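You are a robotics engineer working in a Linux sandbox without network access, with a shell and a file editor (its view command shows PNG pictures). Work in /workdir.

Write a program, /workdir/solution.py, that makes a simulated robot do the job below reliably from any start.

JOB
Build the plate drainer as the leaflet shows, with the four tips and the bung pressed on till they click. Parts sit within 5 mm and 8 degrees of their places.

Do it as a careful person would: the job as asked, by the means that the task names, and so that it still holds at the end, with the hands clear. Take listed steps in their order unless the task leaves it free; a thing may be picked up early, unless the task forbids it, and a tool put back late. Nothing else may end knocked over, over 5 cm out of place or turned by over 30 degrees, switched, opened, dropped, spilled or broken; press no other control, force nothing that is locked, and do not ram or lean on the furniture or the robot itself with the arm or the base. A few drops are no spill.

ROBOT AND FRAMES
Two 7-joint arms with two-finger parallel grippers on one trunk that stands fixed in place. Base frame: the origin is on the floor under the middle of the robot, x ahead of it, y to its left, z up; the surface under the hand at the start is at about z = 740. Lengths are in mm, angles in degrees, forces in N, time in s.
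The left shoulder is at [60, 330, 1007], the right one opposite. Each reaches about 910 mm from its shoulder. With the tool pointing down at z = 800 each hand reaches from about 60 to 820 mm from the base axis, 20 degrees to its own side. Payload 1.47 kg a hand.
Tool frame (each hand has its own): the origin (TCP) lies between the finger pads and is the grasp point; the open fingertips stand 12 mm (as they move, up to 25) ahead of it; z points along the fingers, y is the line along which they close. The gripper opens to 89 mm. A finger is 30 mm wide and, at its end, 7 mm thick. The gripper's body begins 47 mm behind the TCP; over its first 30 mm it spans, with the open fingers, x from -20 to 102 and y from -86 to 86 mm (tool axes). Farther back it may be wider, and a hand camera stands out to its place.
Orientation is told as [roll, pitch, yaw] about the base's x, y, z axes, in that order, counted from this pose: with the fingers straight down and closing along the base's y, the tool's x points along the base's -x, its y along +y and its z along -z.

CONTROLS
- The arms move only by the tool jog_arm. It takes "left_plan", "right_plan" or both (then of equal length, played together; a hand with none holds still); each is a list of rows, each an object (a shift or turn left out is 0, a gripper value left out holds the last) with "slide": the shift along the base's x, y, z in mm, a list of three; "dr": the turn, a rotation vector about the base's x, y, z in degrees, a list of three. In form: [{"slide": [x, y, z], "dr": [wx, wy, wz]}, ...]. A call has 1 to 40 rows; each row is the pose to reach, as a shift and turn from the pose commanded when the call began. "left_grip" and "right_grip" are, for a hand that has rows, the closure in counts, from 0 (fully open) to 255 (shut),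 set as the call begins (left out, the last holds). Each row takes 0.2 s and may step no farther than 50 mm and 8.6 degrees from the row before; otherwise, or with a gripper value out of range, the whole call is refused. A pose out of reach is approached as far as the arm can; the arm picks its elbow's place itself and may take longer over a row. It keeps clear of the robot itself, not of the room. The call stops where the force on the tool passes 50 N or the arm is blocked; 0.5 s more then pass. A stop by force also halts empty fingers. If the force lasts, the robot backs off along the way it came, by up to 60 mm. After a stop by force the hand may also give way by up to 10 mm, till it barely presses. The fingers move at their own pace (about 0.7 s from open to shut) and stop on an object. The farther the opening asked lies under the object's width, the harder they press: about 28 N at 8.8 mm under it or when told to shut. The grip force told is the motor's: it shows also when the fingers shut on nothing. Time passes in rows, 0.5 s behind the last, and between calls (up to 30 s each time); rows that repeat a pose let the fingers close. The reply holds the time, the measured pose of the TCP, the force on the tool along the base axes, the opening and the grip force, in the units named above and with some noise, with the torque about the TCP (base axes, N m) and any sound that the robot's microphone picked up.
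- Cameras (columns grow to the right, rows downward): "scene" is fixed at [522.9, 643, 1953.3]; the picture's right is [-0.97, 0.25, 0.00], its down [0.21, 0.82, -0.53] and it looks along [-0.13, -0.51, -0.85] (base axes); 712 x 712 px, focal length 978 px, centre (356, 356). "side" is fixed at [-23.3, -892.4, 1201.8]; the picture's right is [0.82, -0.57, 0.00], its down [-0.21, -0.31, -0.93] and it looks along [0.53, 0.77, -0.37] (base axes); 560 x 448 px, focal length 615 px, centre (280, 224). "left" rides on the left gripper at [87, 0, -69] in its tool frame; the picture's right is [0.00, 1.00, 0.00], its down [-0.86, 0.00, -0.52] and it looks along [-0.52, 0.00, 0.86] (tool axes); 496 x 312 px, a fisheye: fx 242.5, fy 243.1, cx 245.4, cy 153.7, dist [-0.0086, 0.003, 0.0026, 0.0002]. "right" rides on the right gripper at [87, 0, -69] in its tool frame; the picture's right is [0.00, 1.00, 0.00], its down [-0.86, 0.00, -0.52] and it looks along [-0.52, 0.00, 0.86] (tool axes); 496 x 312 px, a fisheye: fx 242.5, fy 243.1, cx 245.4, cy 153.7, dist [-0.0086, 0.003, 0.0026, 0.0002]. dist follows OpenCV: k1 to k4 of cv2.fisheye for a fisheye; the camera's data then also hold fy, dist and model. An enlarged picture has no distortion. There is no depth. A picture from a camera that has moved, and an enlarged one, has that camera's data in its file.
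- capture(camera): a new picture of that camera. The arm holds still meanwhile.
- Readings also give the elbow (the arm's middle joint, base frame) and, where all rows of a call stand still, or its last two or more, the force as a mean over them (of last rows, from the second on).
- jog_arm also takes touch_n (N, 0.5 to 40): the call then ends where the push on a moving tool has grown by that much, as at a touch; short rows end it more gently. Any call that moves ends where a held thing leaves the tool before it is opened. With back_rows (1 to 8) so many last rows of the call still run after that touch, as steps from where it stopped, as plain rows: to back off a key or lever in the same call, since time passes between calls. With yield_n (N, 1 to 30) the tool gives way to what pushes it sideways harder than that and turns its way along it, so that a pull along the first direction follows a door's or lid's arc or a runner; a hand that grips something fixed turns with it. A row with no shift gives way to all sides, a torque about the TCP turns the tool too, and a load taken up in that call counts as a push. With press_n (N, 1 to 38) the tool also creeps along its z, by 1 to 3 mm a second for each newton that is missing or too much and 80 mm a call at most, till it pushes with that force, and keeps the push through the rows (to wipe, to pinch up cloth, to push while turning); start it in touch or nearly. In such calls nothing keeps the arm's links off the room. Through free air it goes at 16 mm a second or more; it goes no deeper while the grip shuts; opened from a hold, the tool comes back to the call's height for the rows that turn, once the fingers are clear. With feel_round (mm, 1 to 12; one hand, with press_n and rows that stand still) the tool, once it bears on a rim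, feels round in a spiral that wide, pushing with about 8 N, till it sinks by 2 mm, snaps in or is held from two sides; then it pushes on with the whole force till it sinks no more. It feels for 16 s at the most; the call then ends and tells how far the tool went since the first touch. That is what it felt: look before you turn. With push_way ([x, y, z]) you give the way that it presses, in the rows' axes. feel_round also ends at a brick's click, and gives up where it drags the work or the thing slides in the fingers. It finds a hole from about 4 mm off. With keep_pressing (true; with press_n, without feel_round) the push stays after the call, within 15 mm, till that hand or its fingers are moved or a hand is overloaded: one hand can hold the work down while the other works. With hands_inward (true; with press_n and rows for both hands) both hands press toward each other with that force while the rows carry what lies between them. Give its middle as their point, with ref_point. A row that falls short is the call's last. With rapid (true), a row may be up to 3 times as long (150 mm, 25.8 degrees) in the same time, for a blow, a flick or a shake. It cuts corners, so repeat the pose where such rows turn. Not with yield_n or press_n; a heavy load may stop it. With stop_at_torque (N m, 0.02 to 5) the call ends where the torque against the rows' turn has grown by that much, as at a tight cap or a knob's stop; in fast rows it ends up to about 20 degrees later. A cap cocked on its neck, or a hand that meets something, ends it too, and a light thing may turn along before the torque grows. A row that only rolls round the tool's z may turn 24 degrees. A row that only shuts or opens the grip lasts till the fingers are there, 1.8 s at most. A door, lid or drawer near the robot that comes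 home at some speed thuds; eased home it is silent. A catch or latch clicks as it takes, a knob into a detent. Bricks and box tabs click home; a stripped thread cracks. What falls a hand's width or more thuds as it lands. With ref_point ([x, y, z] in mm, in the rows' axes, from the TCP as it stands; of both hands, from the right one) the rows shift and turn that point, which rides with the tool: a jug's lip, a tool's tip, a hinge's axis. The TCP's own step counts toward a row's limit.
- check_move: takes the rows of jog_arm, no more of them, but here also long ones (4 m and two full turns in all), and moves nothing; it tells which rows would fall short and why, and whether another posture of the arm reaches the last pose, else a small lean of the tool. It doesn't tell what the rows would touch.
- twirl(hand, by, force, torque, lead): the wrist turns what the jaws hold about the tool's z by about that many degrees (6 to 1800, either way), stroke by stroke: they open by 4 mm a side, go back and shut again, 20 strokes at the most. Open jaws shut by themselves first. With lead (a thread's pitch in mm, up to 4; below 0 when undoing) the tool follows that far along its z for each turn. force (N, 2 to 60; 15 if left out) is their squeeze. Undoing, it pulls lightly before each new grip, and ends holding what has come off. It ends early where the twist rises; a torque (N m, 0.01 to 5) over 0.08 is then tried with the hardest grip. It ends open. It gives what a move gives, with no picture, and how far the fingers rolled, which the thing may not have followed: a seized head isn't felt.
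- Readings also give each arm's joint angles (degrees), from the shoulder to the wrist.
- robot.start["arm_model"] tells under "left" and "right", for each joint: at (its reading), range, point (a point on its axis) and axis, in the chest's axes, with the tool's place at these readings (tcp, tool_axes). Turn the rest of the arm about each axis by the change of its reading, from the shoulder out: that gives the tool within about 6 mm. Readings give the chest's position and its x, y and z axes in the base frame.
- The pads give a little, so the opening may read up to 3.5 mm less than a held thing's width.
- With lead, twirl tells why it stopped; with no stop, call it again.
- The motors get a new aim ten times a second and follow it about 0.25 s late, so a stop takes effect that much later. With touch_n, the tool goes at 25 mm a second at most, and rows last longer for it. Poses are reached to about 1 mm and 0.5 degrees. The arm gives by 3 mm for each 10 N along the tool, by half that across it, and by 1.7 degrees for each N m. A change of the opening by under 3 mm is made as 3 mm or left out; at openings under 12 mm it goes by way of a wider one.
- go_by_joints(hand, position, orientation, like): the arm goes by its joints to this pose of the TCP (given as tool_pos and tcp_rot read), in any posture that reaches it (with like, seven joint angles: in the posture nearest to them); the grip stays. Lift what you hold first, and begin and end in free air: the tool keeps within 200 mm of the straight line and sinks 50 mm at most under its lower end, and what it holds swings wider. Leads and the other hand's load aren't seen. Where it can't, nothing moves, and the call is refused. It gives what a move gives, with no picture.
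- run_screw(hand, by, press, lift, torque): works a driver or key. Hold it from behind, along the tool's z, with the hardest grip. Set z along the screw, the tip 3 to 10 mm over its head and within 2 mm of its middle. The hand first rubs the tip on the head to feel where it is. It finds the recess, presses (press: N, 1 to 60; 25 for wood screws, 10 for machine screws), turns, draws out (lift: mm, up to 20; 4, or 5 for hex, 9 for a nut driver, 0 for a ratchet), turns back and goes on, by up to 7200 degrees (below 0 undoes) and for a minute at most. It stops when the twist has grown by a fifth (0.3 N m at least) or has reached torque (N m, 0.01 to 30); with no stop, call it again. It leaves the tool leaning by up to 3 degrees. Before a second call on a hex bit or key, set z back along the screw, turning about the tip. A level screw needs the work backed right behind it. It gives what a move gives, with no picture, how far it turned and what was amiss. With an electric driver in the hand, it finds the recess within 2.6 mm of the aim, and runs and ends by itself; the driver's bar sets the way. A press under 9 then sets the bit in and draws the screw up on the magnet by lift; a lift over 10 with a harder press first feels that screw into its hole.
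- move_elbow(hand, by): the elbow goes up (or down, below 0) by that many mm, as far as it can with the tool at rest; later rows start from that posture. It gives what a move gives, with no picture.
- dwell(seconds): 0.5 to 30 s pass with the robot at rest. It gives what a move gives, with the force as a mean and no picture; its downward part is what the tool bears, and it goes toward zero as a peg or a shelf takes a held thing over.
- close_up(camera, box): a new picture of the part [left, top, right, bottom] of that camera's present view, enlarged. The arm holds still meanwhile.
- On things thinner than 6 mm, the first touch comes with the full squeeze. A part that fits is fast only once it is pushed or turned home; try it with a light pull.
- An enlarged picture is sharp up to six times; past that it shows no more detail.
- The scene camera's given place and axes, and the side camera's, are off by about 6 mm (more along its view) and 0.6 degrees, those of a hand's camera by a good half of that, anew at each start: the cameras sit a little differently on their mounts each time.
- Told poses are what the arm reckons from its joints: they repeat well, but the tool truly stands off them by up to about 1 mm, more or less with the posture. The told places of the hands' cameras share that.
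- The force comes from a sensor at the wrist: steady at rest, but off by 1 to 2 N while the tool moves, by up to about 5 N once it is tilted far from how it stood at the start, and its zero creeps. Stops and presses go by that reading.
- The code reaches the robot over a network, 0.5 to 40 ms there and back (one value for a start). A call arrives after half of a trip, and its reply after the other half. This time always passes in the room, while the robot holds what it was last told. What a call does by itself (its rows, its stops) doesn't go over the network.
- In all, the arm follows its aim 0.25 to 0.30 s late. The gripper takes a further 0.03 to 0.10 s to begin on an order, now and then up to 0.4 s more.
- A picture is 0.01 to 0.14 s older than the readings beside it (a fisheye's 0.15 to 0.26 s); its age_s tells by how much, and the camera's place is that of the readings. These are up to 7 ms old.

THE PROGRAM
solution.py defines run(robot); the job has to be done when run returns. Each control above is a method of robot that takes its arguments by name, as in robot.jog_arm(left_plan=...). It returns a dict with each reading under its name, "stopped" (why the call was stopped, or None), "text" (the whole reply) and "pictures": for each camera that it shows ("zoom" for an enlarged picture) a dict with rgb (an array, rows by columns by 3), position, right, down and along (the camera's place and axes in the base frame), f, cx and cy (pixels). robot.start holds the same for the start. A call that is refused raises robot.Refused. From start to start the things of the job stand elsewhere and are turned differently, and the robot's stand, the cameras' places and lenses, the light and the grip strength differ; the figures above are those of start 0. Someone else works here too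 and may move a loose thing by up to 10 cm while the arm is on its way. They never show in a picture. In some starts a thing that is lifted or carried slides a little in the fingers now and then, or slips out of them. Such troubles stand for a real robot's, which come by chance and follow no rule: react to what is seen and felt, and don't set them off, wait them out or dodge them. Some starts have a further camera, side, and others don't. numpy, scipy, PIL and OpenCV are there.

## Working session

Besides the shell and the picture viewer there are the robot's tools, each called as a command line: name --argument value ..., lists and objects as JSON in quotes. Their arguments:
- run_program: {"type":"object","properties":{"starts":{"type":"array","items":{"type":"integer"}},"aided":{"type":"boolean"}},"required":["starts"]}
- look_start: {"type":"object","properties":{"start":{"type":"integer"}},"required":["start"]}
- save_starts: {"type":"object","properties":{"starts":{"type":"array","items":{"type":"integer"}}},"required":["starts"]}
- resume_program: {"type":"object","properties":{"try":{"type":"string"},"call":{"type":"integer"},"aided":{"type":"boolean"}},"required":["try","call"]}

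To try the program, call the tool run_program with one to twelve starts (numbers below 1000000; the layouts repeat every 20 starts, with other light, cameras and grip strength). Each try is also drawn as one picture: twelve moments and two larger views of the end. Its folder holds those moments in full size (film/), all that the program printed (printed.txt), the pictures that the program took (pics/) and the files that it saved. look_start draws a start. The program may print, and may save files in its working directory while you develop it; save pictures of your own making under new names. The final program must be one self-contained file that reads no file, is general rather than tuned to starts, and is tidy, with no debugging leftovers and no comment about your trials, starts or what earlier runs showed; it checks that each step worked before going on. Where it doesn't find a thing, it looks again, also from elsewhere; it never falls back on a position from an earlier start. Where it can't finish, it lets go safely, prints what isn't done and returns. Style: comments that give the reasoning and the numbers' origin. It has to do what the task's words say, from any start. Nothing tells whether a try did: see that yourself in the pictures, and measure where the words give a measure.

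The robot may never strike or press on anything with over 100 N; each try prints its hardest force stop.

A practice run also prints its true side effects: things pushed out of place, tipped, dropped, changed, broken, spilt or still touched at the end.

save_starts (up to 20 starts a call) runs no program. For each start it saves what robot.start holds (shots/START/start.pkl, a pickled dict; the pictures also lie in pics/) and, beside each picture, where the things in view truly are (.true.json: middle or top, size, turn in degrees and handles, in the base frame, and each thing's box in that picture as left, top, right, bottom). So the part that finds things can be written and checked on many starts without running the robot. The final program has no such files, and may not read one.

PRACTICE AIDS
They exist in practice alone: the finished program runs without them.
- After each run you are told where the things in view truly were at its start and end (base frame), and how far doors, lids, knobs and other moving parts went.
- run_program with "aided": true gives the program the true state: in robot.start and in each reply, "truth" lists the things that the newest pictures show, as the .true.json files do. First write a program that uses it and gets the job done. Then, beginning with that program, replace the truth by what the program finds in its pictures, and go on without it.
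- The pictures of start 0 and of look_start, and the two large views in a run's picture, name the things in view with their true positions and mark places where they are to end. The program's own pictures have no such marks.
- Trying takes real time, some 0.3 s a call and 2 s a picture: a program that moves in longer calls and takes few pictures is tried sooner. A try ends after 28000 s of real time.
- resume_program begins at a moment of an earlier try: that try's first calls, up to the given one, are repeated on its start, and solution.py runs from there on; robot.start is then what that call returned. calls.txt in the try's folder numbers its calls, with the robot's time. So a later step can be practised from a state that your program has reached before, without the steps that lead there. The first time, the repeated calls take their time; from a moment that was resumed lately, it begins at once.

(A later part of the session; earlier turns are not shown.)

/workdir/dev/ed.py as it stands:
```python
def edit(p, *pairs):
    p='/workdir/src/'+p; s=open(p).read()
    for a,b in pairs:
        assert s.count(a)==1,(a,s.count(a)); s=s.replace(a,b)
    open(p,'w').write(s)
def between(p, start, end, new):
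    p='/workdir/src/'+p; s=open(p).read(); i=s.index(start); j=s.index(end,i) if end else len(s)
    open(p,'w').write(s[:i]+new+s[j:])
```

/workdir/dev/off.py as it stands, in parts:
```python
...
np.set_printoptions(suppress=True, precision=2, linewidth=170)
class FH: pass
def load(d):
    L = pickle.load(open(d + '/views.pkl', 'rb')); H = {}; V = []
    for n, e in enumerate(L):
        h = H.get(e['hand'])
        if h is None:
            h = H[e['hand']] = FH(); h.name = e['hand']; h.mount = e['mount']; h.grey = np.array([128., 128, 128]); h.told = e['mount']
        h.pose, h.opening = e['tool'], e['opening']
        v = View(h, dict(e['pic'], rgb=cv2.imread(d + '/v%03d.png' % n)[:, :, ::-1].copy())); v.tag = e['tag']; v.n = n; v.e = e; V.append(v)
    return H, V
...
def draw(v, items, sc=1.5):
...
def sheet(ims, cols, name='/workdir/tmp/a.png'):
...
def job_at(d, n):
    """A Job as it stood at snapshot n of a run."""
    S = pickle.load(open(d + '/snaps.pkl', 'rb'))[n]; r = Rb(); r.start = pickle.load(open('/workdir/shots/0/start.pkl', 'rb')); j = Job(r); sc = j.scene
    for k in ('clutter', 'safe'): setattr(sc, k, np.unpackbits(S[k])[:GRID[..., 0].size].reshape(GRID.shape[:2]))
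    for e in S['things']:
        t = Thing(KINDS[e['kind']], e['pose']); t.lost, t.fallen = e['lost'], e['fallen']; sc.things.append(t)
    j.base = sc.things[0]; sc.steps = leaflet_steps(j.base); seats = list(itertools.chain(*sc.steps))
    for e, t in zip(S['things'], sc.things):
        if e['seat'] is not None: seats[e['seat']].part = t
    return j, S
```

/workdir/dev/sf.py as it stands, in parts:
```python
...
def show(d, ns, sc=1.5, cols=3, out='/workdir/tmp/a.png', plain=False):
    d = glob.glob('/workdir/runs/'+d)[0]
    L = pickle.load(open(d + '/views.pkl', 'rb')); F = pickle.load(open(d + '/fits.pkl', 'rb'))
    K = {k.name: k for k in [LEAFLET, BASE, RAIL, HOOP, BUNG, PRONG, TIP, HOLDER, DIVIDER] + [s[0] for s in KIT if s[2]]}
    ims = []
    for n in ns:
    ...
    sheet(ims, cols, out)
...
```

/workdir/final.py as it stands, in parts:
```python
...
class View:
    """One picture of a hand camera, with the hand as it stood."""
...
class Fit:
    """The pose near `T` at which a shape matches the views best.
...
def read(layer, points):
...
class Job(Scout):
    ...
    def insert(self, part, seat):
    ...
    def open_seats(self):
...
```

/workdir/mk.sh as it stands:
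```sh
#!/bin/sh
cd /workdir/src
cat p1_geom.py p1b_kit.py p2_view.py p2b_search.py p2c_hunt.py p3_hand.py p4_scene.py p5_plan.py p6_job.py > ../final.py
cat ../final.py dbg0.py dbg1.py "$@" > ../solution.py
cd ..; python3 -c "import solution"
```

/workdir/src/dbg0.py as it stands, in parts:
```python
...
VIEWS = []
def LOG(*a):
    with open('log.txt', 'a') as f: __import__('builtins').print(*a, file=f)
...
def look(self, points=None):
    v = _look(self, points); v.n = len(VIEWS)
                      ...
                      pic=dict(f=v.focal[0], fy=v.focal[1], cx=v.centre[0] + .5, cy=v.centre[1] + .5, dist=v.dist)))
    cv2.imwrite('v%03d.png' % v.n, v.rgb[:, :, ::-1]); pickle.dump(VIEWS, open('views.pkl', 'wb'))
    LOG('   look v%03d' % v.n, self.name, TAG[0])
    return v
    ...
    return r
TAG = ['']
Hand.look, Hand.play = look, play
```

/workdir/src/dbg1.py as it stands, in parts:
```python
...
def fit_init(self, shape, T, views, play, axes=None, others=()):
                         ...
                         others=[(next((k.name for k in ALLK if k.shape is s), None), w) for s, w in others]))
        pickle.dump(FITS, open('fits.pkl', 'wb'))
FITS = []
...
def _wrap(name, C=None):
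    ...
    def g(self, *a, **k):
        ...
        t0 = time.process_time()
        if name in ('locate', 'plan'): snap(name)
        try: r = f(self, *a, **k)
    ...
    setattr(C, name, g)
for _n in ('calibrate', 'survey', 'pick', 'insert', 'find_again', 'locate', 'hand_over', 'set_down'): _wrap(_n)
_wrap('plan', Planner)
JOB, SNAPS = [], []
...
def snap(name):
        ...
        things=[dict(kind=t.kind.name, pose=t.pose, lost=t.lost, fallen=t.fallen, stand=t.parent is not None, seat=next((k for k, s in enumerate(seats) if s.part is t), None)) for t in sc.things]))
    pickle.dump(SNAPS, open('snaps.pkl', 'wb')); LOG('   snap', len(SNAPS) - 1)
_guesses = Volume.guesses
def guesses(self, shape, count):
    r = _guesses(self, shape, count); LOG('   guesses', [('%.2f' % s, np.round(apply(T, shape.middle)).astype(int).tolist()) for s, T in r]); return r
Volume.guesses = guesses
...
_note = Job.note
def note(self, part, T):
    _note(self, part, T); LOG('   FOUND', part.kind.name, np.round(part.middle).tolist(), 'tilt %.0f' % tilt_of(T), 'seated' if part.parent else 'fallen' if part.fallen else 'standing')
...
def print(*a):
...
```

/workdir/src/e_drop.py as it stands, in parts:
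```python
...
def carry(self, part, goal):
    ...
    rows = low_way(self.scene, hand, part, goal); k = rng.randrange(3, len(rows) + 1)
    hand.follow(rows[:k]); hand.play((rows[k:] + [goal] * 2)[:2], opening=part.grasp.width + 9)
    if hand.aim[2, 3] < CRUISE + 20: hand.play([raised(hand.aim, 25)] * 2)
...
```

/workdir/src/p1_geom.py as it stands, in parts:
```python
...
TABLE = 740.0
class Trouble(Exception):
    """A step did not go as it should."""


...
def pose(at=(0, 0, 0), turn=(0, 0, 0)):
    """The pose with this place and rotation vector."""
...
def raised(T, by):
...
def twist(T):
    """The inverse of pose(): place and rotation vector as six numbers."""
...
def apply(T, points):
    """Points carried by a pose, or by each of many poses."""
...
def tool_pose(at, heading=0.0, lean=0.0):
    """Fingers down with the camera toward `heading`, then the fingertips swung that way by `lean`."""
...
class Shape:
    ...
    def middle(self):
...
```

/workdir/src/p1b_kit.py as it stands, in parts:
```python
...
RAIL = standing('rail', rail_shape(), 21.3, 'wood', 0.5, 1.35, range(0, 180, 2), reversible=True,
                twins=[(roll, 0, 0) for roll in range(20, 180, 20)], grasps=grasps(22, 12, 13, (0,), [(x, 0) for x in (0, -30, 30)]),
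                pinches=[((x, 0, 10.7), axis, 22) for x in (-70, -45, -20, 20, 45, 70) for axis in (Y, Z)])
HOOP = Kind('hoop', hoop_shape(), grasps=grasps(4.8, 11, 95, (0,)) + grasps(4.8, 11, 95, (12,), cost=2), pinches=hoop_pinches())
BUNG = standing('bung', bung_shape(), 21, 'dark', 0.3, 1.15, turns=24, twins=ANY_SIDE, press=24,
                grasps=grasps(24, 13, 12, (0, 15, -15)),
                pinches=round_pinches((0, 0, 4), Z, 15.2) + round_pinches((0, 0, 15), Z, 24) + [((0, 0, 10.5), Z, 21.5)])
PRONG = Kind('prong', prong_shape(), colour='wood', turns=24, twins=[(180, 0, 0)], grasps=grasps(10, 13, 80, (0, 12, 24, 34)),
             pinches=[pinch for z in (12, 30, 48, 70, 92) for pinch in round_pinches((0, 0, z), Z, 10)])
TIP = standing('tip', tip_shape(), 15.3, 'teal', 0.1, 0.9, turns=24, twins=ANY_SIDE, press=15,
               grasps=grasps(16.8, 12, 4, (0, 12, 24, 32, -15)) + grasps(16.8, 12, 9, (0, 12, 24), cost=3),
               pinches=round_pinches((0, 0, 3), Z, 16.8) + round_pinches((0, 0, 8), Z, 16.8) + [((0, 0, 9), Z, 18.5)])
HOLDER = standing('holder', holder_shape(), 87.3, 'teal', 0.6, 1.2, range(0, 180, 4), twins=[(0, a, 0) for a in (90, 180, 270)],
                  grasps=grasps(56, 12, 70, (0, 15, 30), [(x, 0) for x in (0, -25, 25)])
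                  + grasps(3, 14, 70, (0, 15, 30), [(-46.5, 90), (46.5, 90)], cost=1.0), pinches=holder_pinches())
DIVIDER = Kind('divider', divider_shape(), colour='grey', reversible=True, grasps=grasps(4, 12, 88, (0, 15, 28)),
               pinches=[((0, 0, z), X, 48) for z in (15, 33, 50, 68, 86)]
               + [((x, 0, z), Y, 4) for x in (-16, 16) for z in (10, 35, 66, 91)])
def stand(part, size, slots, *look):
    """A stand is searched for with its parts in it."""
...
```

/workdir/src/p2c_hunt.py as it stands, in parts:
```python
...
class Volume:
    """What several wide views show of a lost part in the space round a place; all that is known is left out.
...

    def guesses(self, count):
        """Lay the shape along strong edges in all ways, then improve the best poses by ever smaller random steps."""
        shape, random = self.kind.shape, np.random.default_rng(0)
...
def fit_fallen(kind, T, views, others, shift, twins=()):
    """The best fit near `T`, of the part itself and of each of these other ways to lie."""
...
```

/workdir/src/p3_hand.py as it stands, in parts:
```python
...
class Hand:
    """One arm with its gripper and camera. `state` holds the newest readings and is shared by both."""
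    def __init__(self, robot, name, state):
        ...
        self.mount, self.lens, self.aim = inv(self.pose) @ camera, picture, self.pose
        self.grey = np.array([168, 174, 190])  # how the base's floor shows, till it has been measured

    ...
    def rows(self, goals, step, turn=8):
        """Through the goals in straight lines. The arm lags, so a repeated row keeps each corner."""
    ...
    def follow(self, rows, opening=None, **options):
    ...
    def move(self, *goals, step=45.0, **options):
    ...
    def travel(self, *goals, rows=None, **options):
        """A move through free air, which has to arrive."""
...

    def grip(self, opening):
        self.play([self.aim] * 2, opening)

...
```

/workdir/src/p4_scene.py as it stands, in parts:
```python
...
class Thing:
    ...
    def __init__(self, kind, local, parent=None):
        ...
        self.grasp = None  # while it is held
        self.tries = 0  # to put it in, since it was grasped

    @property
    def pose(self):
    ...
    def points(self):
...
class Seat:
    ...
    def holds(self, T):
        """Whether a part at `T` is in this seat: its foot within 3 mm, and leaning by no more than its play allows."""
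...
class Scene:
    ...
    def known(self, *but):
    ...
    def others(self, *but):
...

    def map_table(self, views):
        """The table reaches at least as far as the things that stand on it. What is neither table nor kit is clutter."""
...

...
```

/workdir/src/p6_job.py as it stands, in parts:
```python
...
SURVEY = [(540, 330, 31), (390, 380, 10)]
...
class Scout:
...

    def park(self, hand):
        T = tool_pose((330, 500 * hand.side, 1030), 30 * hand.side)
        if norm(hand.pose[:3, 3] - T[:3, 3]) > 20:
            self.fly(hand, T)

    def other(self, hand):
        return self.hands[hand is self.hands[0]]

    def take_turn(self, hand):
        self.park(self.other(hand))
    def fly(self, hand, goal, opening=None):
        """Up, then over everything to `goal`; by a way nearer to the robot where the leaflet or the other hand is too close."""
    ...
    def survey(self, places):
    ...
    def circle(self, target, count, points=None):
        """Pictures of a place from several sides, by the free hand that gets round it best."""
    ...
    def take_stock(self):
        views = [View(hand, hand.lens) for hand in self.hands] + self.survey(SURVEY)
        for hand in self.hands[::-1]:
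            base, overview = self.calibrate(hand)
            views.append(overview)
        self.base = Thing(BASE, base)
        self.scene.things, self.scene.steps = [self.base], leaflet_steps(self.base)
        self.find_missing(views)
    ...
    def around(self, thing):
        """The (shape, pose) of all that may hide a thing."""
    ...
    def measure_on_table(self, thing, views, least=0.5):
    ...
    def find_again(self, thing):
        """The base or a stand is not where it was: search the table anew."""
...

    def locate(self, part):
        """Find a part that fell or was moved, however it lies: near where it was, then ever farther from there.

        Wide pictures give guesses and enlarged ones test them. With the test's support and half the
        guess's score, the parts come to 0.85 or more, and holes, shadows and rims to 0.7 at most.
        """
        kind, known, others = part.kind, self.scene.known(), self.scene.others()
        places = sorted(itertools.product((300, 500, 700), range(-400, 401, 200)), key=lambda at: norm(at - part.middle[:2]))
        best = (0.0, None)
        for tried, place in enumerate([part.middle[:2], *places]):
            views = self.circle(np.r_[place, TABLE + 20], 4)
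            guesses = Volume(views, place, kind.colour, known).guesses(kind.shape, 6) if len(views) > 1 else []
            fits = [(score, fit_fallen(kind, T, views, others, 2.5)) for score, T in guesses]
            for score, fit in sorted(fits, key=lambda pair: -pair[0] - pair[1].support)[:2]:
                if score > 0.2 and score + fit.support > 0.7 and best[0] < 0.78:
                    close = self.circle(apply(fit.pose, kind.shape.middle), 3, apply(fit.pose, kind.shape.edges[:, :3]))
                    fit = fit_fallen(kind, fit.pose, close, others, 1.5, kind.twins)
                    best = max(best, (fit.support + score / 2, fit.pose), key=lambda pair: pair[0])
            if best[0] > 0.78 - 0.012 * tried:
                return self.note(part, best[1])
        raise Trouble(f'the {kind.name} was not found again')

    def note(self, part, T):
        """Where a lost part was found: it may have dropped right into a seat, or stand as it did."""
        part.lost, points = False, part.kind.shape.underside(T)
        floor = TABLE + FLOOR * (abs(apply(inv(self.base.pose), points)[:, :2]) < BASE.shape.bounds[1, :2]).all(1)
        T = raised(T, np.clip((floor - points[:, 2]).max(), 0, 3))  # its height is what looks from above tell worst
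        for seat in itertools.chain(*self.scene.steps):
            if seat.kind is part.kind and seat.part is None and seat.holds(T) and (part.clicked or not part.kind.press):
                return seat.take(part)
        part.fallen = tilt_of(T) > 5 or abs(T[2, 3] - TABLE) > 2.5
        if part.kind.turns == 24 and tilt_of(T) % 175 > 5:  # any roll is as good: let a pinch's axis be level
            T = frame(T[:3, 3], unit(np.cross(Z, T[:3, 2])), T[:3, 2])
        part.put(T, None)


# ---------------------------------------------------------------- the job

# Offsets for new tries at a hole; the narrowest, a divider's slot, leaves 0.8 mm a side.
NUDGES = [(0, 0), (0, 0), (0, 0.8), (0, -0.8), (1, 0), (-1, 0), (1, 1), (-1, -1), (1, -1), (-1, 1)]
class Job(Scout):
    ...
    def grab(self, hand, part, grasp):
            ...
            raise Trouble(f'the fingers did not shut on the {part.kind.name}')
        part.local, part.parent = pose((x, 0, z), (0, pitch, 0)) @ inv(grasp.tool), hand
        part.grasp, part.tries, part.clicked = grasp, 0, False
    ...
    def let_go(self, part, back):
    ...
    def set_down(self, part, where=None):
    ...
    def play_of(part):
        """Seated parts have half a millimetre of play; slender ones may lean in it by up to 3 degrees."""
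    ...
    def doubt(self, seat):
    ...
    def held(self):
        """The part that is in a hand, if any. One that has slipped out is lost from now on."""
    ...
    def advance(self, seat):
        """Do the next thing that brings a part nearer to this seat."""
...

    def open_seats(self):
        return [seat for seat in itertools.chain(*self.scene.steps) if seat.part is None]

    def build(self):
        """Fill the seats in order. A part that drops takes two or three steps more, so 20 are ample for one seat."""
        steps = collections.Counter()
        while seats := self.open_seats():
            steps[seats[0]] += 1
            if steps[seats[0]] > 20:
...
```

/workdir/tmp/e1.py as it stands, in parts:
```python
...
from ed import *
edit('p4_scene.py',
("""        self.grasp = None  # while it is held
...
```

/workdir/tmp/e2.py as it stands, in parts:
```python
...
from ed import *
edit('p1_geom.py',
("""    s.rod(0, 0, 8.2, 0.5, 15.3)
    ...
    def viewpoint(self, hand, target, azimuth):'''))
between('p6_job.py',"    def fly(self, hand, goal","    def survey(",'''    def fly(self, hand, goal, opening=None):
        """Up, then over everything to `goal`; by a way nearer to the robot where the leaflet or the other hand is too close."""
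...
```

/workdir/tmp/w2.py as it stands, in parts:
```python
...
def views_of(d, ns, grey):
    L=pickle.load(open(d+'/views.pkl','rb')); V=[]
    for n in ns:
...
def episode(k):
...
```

```bash
cd /workdir; cat > tmp/w5.py <<'EOF'
import sys; sys.path.insert(0,'/workdir/tmp')
from w2 import *
e,j,part,V=episode(30); kind=part.kind
H=[part.pose]+[s.pose for s in j.open_seats() if s.kind is kind and all(s.hosts) and norm(s.pose[:2,3]-part.middle[:2])<80]
fits=[fit_fallen(kind,T,V,j.scene.others(),2.5) for T in H]
for T,f in zip(H,fits): print(twist(T),twist(f.pose),f.support)
ims=[draw(v,[(kind.shape,f.pose) for f in fits],2) for v in V]
sheet(ims,2)
EOF
python3 tmp/w5.py; grep -n "LOWER touched" runs/019_start10/log.txt | sed -n 8,14p; n=$(grep -n "== locate hoop" runs/019_start10/log.txt | head -1 | cut -d: -f1); sed -n "$((n-16)),$((n))p" runs/019_start10/log.txt | cut -c1-220
```

```text
[532.01  45.58 752.37   0.08  -0.15 178.89] [531.17  45.17 746.09   0.15  -3.04 179.25] 0.5563695602008226
[531.65  15.   747.16   0.     0.    -0.87] [530.48  14.39 746.57  -0.3    0.56  -1.01] 0.5945296858932235
[531.21 -15.   747.24   0.     0.    -0.87] [530.   -15.72 746.66  -0.59   0.46  -0.92] 0.5665205363450838
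313:   LOWER touched True left 2.5 of 22.0
348:   LOWER touched True left -1.0 of 22.0
391:   LOWER touched True left 5.8 of 22.0
393:   LOWER touched True left 5.7 of 22.0
395:   LOWER touched True left 5.7 of 22.0
   LEG None
   l t330.5 n3 [537.9, 45.2, 893.9] hd-1 ln4 miss [-0.4, -0.2, 0.1, -0.0, 0.1, -0.0] F [-0.5, 0.2, -1.1] op 4.8 st513 el1251 j7 38  
   look v075 left insert hoop
     fit rail [75] sup 0.91 n 77 [-0.1, 0.1, 0.0, 0.0, -0.0, -0.0]
   LEG [-3.9 -0.3  0. ]
   l t331.7 n2 [538.5, 44.8, 892.6] hd-1 ln4 miss [0.6, 0.5, 0.3, 0.1, 0.1, -0.3] F [-0.4, 0.0, -0.7] op 4.8 st514 el1250 j7 38  
   l t332.7 n2 [537.6, 45.0, 888.3] hd-1 ln4 miss [-0.3, 0.3, -0.4, 0.1, 0.2, -0.3] F [0.1, 0.1, -0.6] op 4.8 st512 el1250 j7 39  
   l t335.2 n12 [537.9, 44.6, 868.7] hd-1 ln4 miss [-0.6, 0.7, -8.8, 0.1, -0.1, 0.2] F [0.5, -0.3, -0.4] op 4.8 st509 el1243 j7 39 {'touch_n': 3} ['stopped in row 10 (left hand): the force on the tool changed by as much 
   LOWER touched True left 5.8 of 22.0
   l t336.4 n5 [537.9, 45.3, 868.6] hd-1 ln4 miss [-0.6, 0.0, -8.7, -0.0, 0.1, -0.2] F [-0.2, -0.5, -0.1] op 4.8 st507 el1244 j7 40 {'touch_n': 6} ['stopped in row 3 (left hand): the force on the tool changed by as much 
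   LOWER touched True left 5.7 of 22.0
   l t337.6 n5 [538.1, 45.4, 868.6] hd-1 ln4 miss [-0.4, -0.1, -8.7, 0.1, -0.0, -0.3] F [-0.4, -0.1, -0.1] op 4.8 st508 el1244 j7 40 {'touch_n': 6} ['stopped in row 3 (left hand): the force on the tool changed by as much
   LOWER touched True left 5.7 of 22.0
   l t338.7 n2 [537.9, 45.7, 868.2] hd-1 ln4 miss [-0.2, -0.3, 0.4, 0.0, 0.0, 0.5] F [-0.3, 0.3, -0.7] op 16.1 st508 el1244 j7 39  
   l t340.3 n5 [537.5, 46.1, 898.8] hd-1 ln4 miss [-0.6, -0.6, -0.4, 0.0, 0.1, 0.2] F [-0.3, 0.1, -0.6] op 16.1 st514 el1251 j7 38  
   l t341.3 n2 [537.5, 46.5, 910.1] hd-1 ln4 miss [-0.3, -0.7, -0.1, 0.0, -0.0, 0.1] F [-0.5, 0.2, -0.4] op 16.1 st518 el1253 j7 38  
== locate hoop t=341
```

View /workdir/tmp/a.png

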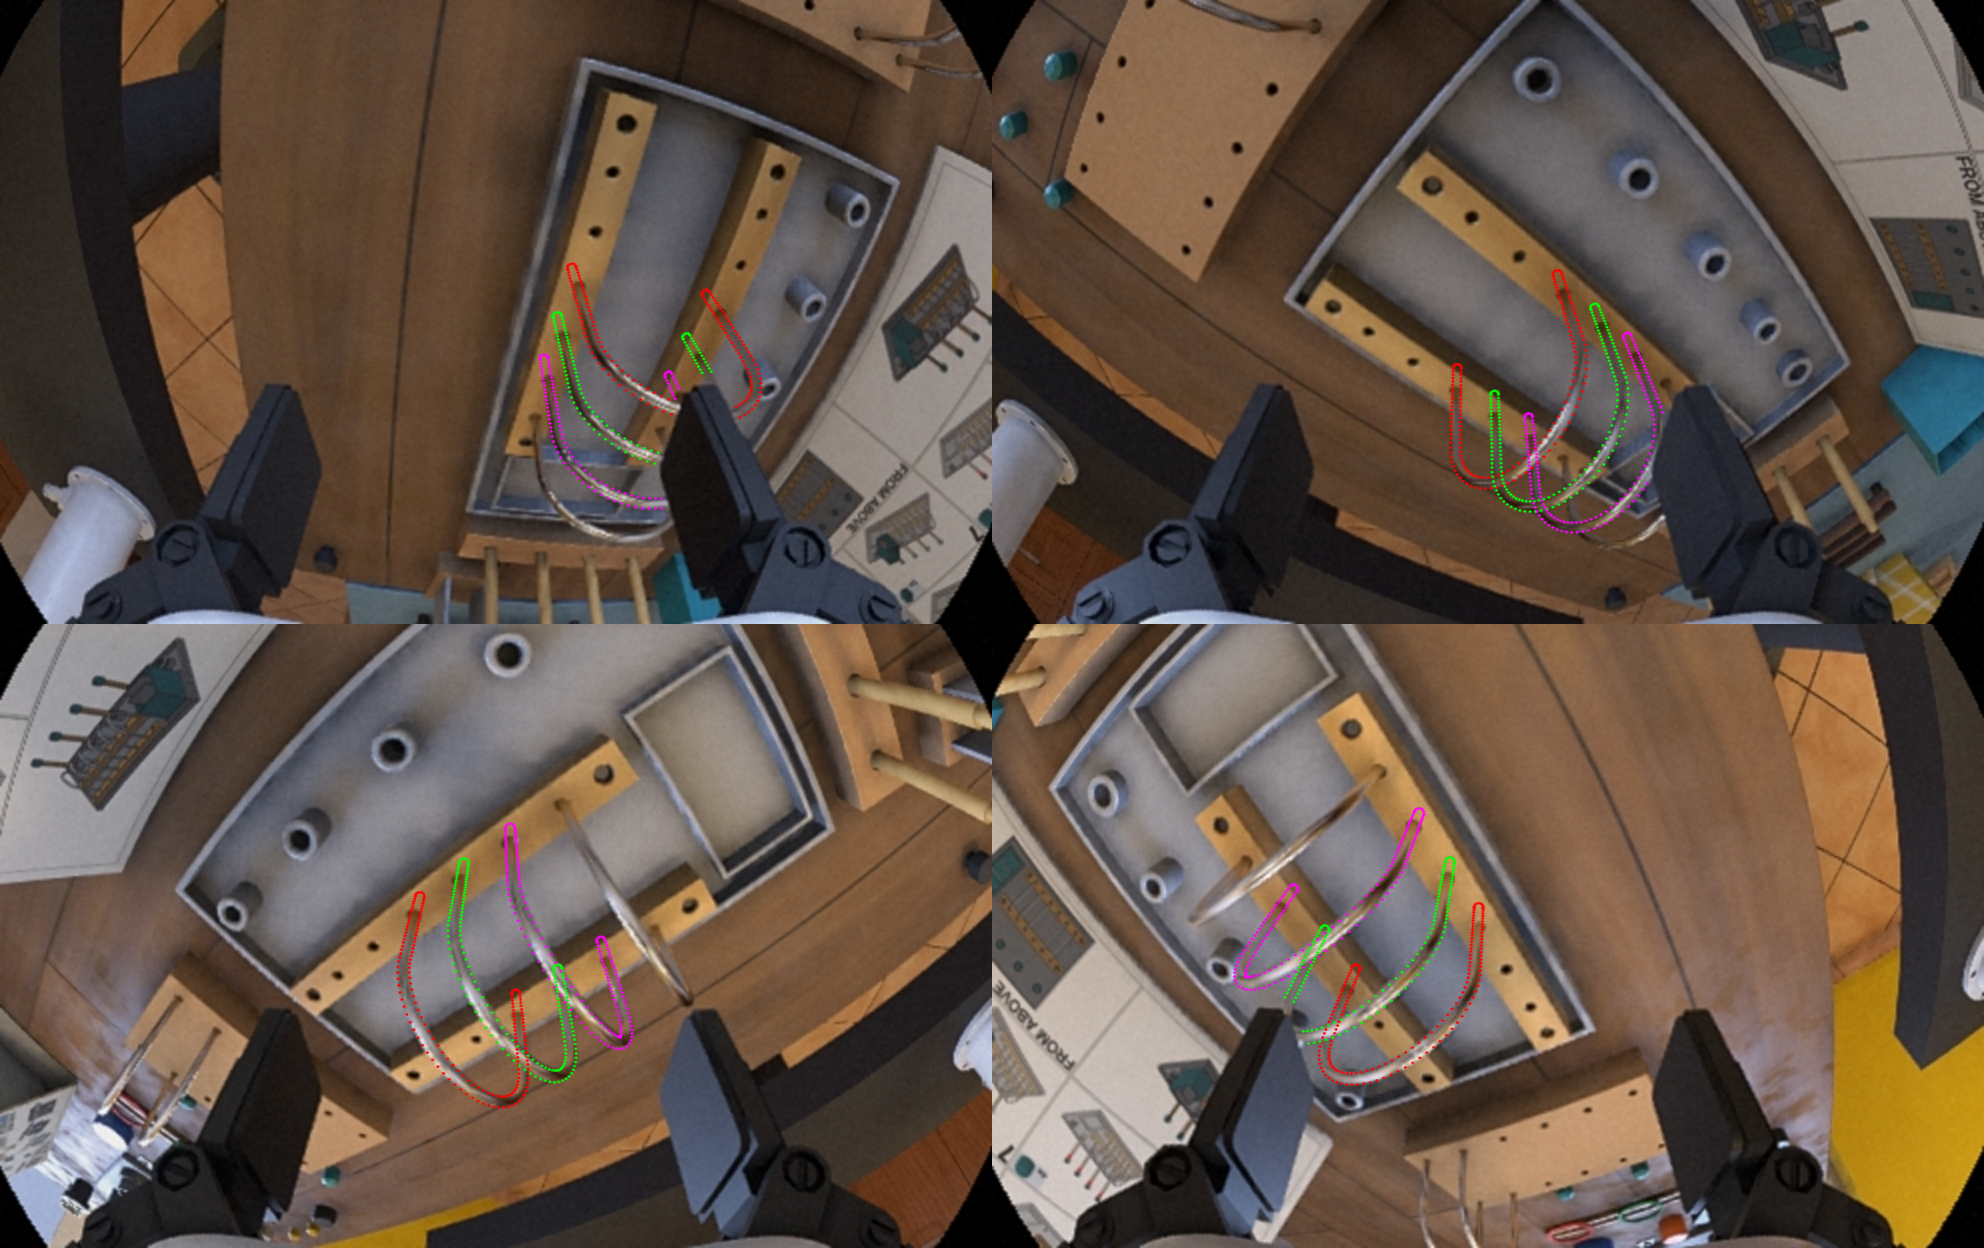

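```bash
cd /workdir; python3 - <<'EOF'
import sys; sys.path.insert(0,'dev')
from ed import *
edit('p1_geom.py',('''    """A step did not go as it should."""
''','''    """A step did not go as it should; it may be tried again."""


class Hopeless(Exception):
    """Trying again would not help."""
'''))
edit('p4_scene.py',('''        self.tries = 0  # to put it in, since it was grasped
''','''        self.tries = 0  # to put it in, since it was grasped
        self.origin = self.pose  # where it was last picked up
'''))
edit('p3_hand.py',('''    def grip(self, opening):''','''    def unwind(self, goal):
        """To a pose high in free air by the joints, which frees an arm whose joints have run into their limits."""
        if not self.move(raised(self.aim, 55)):  # the tool may sink by 50 mm on the way
            angles = Rotation.from_matrix(goal[:3, :3] * (-1, 1, -1)).as_euler('xyz', degrees=True)
            self.state.update(self.call('go_by_joints', hand=self.name, position=goal[:3, 3].tolist(),
                                        orientation=angles.tolist(), like=self.easy_posture))
            self.aim = self.pose
        self.travel(goal)

    def grip(self, opening):'''),
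('''        self.grey = np.array(''','''        self.easy_posture = state[name + '_joint angles']
        self.grey = np.array('''))
between('p6_job.py','    def park(self, hand):','    def other(self','''    def park(self, hand):
        T = tool_pose((330, 500 * hand.side, 1030), 30 * hand.side)
        if norm(hand.pose[:3, 3] - T[:3, 3]) > 20:
            try:
                self.fly(hand, T)
            except Trouble:
                hand.unwind(T)

''')
edit('p6_job.py',('''        views = [View(hand, hand.lens) for hand in self.hands] + self.survey(SURVEY)
''','''        views = [View(hand, hand.lens) for hand in self.hands]
        for hand in self.hands:
            self.park(hand)
            hand.easy_posture = hand.state[hand.name + '_joint angles']
        views += self.survey(SURVEY)
'''))
between('p6_job.py','    def locate(self, part):','    def note(self','''    def locate(self, part):
        """Find a part that fell or was moved, however it lies: near where it was, then ever farther from there.

        Wide pictures give guesses and enlarged ones test them. A part that is really there gets a
        support over 0.6 unless it is half hidden; holes, shadows and rims get 0.5 at most.
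        """
        kind, others, best = part.kind, self.scene.others(), (0.0, None)
        places = sorted(itertools.product((300, 500, 700), range(-400, 401, 200)), key=lambda at: norm(at - part.middle[:2]))
        for place, sides in [(part.middle[:2], 4), (part.middle[:2], 5), *((place, 4) for place in places)]:
            for score, T in self.guesses(part, place, self.circle(np.r_[place, TABLE + 20], sides))[:3]:
                close = self.circle(apply(T, kind.shape.middle), 3, apply(T, kind.shape.edges[:, :3]))
                for shift in (2.5, 1.5):
                    fit = fit_fallen(kind, T, close, others, shift, kind.twins)
                    T = fit.pose
                if fit.seen > 12 and self.scene.has_room_for(kind, T):
                    if fit.support > 0.6:
                        return self.note(part, T)
                    best = max(best, (fit.support + score / 2, T), key=lambda pair: pair[0])
            if best[0] > 0.72 and sides == 5:
                break
        if best[0] <= 0.72:
            raise Hopeless(f'the {kind.name} is nowhere to be seen')
        return self.note(part, best[1])

    def guesses(self, part, place, views):
        """The (score, pose) at which the views may show a lost part, best first.

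        It may well be where it was let go, or have dropped into a seat or back into its stand.
        """
        if len(views) < 2:
            return []
        kind = part.kind
        likely = [part.pose, part.origin] + [seat.pose for seat in self.scene.open_seats() if seat.kind is kind and all(seat.hosts)]
        guesses = Volume(views, place, kind, self.scene).guesses(6) + [(0.4, T) for T in likely if norm(T[:2, 3] - place) < 150]
        fits = [(score, fit_fallen(kind, T, views, self.scene.others(), 2.5)) for score, T in guesses if score > 0.22]
        return [(score, fit.pose) for score, fit in sorted(fits, key=lambda pair: -pair[0] - pair[1].support)
                if score + fit.support > 0.75 and self.scene.has_room_for(kind, fit.pose)]

''')
edit('p6_job.py',('''        for seat in itertools.chain(*self.scene.steps):
            if seat.kind is part.kind and seat.part is None and seat.holds(T) and''','''        for seat in self.scene.open_seats():
            if seat.kind is part.kind and all(seat.hosts) and seat.holds(T) and'''),
('''        part.local, part.parent = pose((x, 0, z)''','''        if part.grasp is None:
            part.origin = part.pose
        part.local, part.parent = pose((x, 0, z)'''))
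edit('p4_scene.py',('''    def map_table(self, views):''','''    def open_seats(self):
        return [seat for seat in itertools.chain(*self.steps) if seat.part is None]

    def has_room_for(self, kind, T):
        """False where what was seen at `T` is just another part of the kind, which is known to be there."""
        return all(norm(thing.middle - apply(T, kind.shape.middle)) > 9 for thing in self.known() if thing.kind is kind)

    def map_table(self, views):'''))
between('p6_job.py','    def open_seats(self):',None,'''    def inspect(self):
        """Look round the whole drainer: a part that is no longer in its seat counts as lost."""
        views = self.circle(self.base.middle + (0, 0, 50), 4)
        if not self.measure_on_table(self.base, views, 0.35):
            return self.find_again(self.base)
        for seat in itertools.chain(*self.scene.steps):
            fit = Fit(seat.kind.shape, seat.part.pose, views, self.play_of(seat.part), seat.part.pose, self.around(seat.part))
            if fit.seen > 12 and fit.support < 0.25:
                self.doubt(seat)

    def fill_seats(self):
        """In the leaflet's order. A part that drops takes two or three steps more, so 25 are ample for one seat."""
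        steps = collections.Counter()
        while seats := self.scene.open_seats():
            steps[seats[0]] += 1
            try:
                self.advance(seats[0])
            except Trouble as trouble:
                steps[seats[0], str(trouble)] += 1
                if steps[seats[0], str(trouble)] > 6:
                    raise
                print(f'Trying again: {trouble}.')
            if steps[seats[0]] > 25:
                raise Hopeless(f'the {seats[0].kind.name} could not be put in')

    def build(self):
        self.fill_seats()
        self.inspect()
        self.fill_seats()

    def withdraw(self):
        """Set down what is still held, if need be right where it is, and take both hands away."""
        with contextlib.suppress(Trouble):
            if part := self.held():
                self.set_down(part)
        with contextlib.suppress(Trouble):
            if part := self.held():
                part.parent.move(raised(part.parent.aim, TABLE - 5 - part.points[:, 2].min()), step=10, touch_n=3)
                self.let_go(part, 30)
        for hand in self.hands:
            with contextlib.suppress(Trouble):
                self.park(hand)


def run(robot):
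    job = Job(robot)
    try:
        job.take_stock()
        job.build()
        print('The plate drainer is built.')
    except (Trouble, Hopeless) as reason:
        missing = collections.Counter(seat.kind.name for seat in job.scene.open_seats())
        print(f'Stopped: {reason}. Not put in:', ', '.join(f'{n} x {name}' for name, n in missing.items()) or 'any part')
    job.withdraw()
''')
# debug: cheap logging
edit('dbg0.py',("; pickle.dump(VIEWS, open('views.pkl', 'wb'))","; DUMP('views', VIEWS[-1])"),("def LOG(*a):","def DUMP(name, x):\n    with open(name + '.pks', 'ab') as f: pickle.dump(x, f)\ndef LOG(*a):"),
 ("TAG = ['']","""_call = Hand.call
def call(self, control, **a):
    r = _call(self, control, **a)
    if control == 'check_move' and 'fall short' in r['text'] or control == 'go_by_joints': LOG('   CALL', control, self.state[self.name + '_joint angles'], r['text'][:500].replace('\\n', ' | '))
    return r
Hand.call = call
TAG = ['']"""))
s=open('src/dbg1.py').read()
s=s.replace("pickle.dump(FITS, open('fits.pkl', 'wb'))","DUMP('fits', FITS[-1])").replace("pickle.dump(SNAPS, open('snaps.pkl', 'wb'))","DUMP('snaps', SNAPS[-1])")
s=s.replace("def guesses(self, shape, count):\n    r = _guesses(self, shape, count); LOG('   guesses', [('%.2f' % s, np.round(apply(T, shape.middle))","def guesses(self, count):\n    r = _guesses(self, count); LOG('   guesses', [('%.2f' % s, np.round(apply(T, self.kind.shape.middle))")
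s=s.replace("'hand_over', 'set_down')","'hand_over', 'set_down', 'inspect')").replace("if name in ('locate', 'plan')","if name in ('locate', 'plan', 'inspect')")
open('src/dbg1.py','w').write(s)
s=open('dev/off.py').read()
s=s.replace("class FH: pass","""class FH: pass
def pk(d, name):
    if os.path.exists(d + '/%s.pkl' % name): return pickle.load(open(d + '/%s.pkl' % name, 'rb'))
    out = []
    with open(d + '/%s.pks' % name, 'rb') as f:
        while f.peek(1): out.append(pickle.load(f))
    return out""").replace("pickle.load(open(d + '/views.pkl', 'rb'))","pk(d, 'views')").replace("pickle.load(open(d + '/snaps.pkl', 'rb'))","pk(d, 'snaps')")
s=s.replace("        if e['seat'] is not None: seats[e['seat']].part = t\n","        pass\n    for kind in (RAIL, HOOP, BUNG, PRONG, TIP, HOLDER, DIVIDER):\n        for e, t in zip(S['things'], sc.things):\n            if e['seat'] is not None and t.kind is kind: min([s for s in seats if s.kind is kind and all(s.hosts)], key=lambda s: norm(apply(s.pose, kind.shape.middle) - t.middle)).part = t\n")
open('dev/off.py','w').write(s)
s=open('dev/sf.py').read().replace("pickle.load(open(d + '/views.pkl', 'rb'))","pk(d, 'views')").replace("pickle.load(open(d + '/fits.pkl', 'rb'))","pk(d, 'fits')"); open('dev/sf.py','w').write(s)
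s=open('src/e_drop.py').read().replace("hand.follow(rows[:k]); hand.play","hand.travel(rows[k - 1], rows=rows[:k]); hand.play"); open('src/e_drop.py','w').write(s)
EOF
sed -i "s/pickle.load(open(d+'\/views.pkl','rb'))/pk(d,'views')/" tmp/w2.py; sed -i 's/j.open_seats/j.scene.open_seats/g' tmp/w4.py tmp/w5.py
grep -n "open_seats" src/*.py dev/*.py tmp/v*.py tmp/u7.py; cat tmp/v2.py dev/mock.py
```

```text
src/p4_scene.py:98:    def open_seats(self):
src/p6_job.py:219:        likely = [part.pose, part.origin] + [seat.pose for seat in self.scene.open_seats() if seat.kind is kind and all(seat.hosts)]
src/p6_job.py:230:        for seat in self.scene.open_seats():
src/p6_job.py:557:        while seats := self.scene.open_seats():
src/p6_job.py:595:        missing = collections.Counter(seat.kind.name for seat in job.scene.open_seats())
import sys; sys.path.insert(0,'dev')
from mock import *
st=int(sys.argv[1]); j=scene_job(st); m=mock(j); t=time.time()
im=np.clip((j.scene.terrain()-740)*1.5+40,0,255).astype(np.uint8); im=cv2.cvtColor(im,cv2.COLOR_GRAY2BGR); im[...,2]=np.clip(im[...,2]+20*j.scene.risk(),0,255); im=cv2.resize(im,None,fx=2,fy=2)
carry=j.carry
def c(part,goal):
    n=len(m.rows); loc=part.local; carry(part,goal); R=np.array([T@loc for _,T,_ in m.rows[n:]]); P=R[:,:3,3]
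    cv2.polylines(im,[((P[:,:2]-GRID[0,0])/CELL*2).astype(np.int32)],False,[int(x) for x in np.random.randint(80,255,3)],1,cv2.LINE_AA)
    print(part.kind.name,len(P),'z',np.round(P[::4,2]-740).astype(int).tolist())
j.carry=c
j.build(); print(time.time()-t); cv2.imwrite('tmp/a.png',np.transpose(im,(1,0,2))[::-1,::-1])
"""A robot that moves perfectly and an eye that is always right: to try the logic without the simulator."""
import sys; sys.path.insert(0,'/workdir/dev'); sys.path.insert(0,'/workdir/tmp')
import off
from off import *
from u7 import scene_job
class Mock(Rb):
    def __init__(s, job): s.job, s.st, s.rows, s.width = job, job.hands[0].state, [], {}
    def jog_arm(s, **o):
        for h in s.job.hands:
            if h.name + '_plan' not in o: continue
            P = o[h.name + '_plan']; assert 1 <= len(P) <= 40, len(P)
            T0 = prev = h.aim
            for r in P:
                T = pose(T0[:3, 3] + r['slide']); T[:3, :3] = pose(turn=r['dr'])[:3, :3] @ T0[:3, :3]
                d = twist(inv(prev) @ T); assert norm(d[:3]) <= 50 and norm(d[3:]) <= 8.6, d
                prev = T; s.rows.append((h, T, s.job.scene.held_by(h)))
                if s.watch: s.watch(h, T)
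            s.st[h.name + '_tool_pos'] = T[:3, 3]; s.st[h.name + '_tcp_rot'] = Rotation.from_matrix(T[:3, :3] * (-1, 1, -1)).as_euler('xyz', degrees=True)
            s.st[h.name + '_joint angles'] = [0] * 6 + [h.roll(T) * h.roll_sign]
            if h.name + '_grip' in o: s.st[h.name + '_opening'] = 89.3 * (1 - o[h.name + '_grip'] / 255) or s.width[h]
        return dict(stopped=None, text='snap')
    watch = None
    def check_move(s, **o): return dict(text='ok')
    def capture(s, camera): return dict(pictures={camera: s.job.hands[0].lens})
    def close_up(s, camera, box): return dict(pictures={'zoom': s.job.hands[0].lens})
class FakeFit:
    def __init__(s, shape, T, views, play, axes=None, others=()): s.pose, s.support, s.seen, s.change = T, 0.9, 99, np.zeros(6)
def mock(j):
    m = Mock(j)
    for h in j.hands: h.robot = m
    off.Fit = FakeFit; off.shift_over_hole = lambda *a: np.zeros(3)
    grab = j.grab
    def g(hand, part, grasp): m.width[hand] = grasp.width; return grab(hand, part, grasp)
    j.grab = g
    def locate(part): j.circle(part.middle, 4); j.note(part, part.pose)
    j.locate = locate
    return m
```

```bash
cd /workdir; python3 - <<'EOF'
import sys; sys.path.insert(0,'dev')
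from ed import *
edit('p6_job.py',("    job.withdraw()\n","    finally:\n        job.withdraw()\n"))
EOF
python3 tmp/v2.py 3 | tail -3; python3 tmp/w4.py 30 | head -1; ./mk.sh
```

```text
divider 20 z [15, 37, 40, 101, 110]
divider 20 z [15, 37, 40, 101, 110]
10.429259300231934
30 hoop hyp ['0.56', '0.09', '0.08', '0.56'] guess ['0.31/0.48', '0.29/0.39', '0.29/0.46', '0.29/0.38', '0.28/0.37', '0.28/0.36']
```

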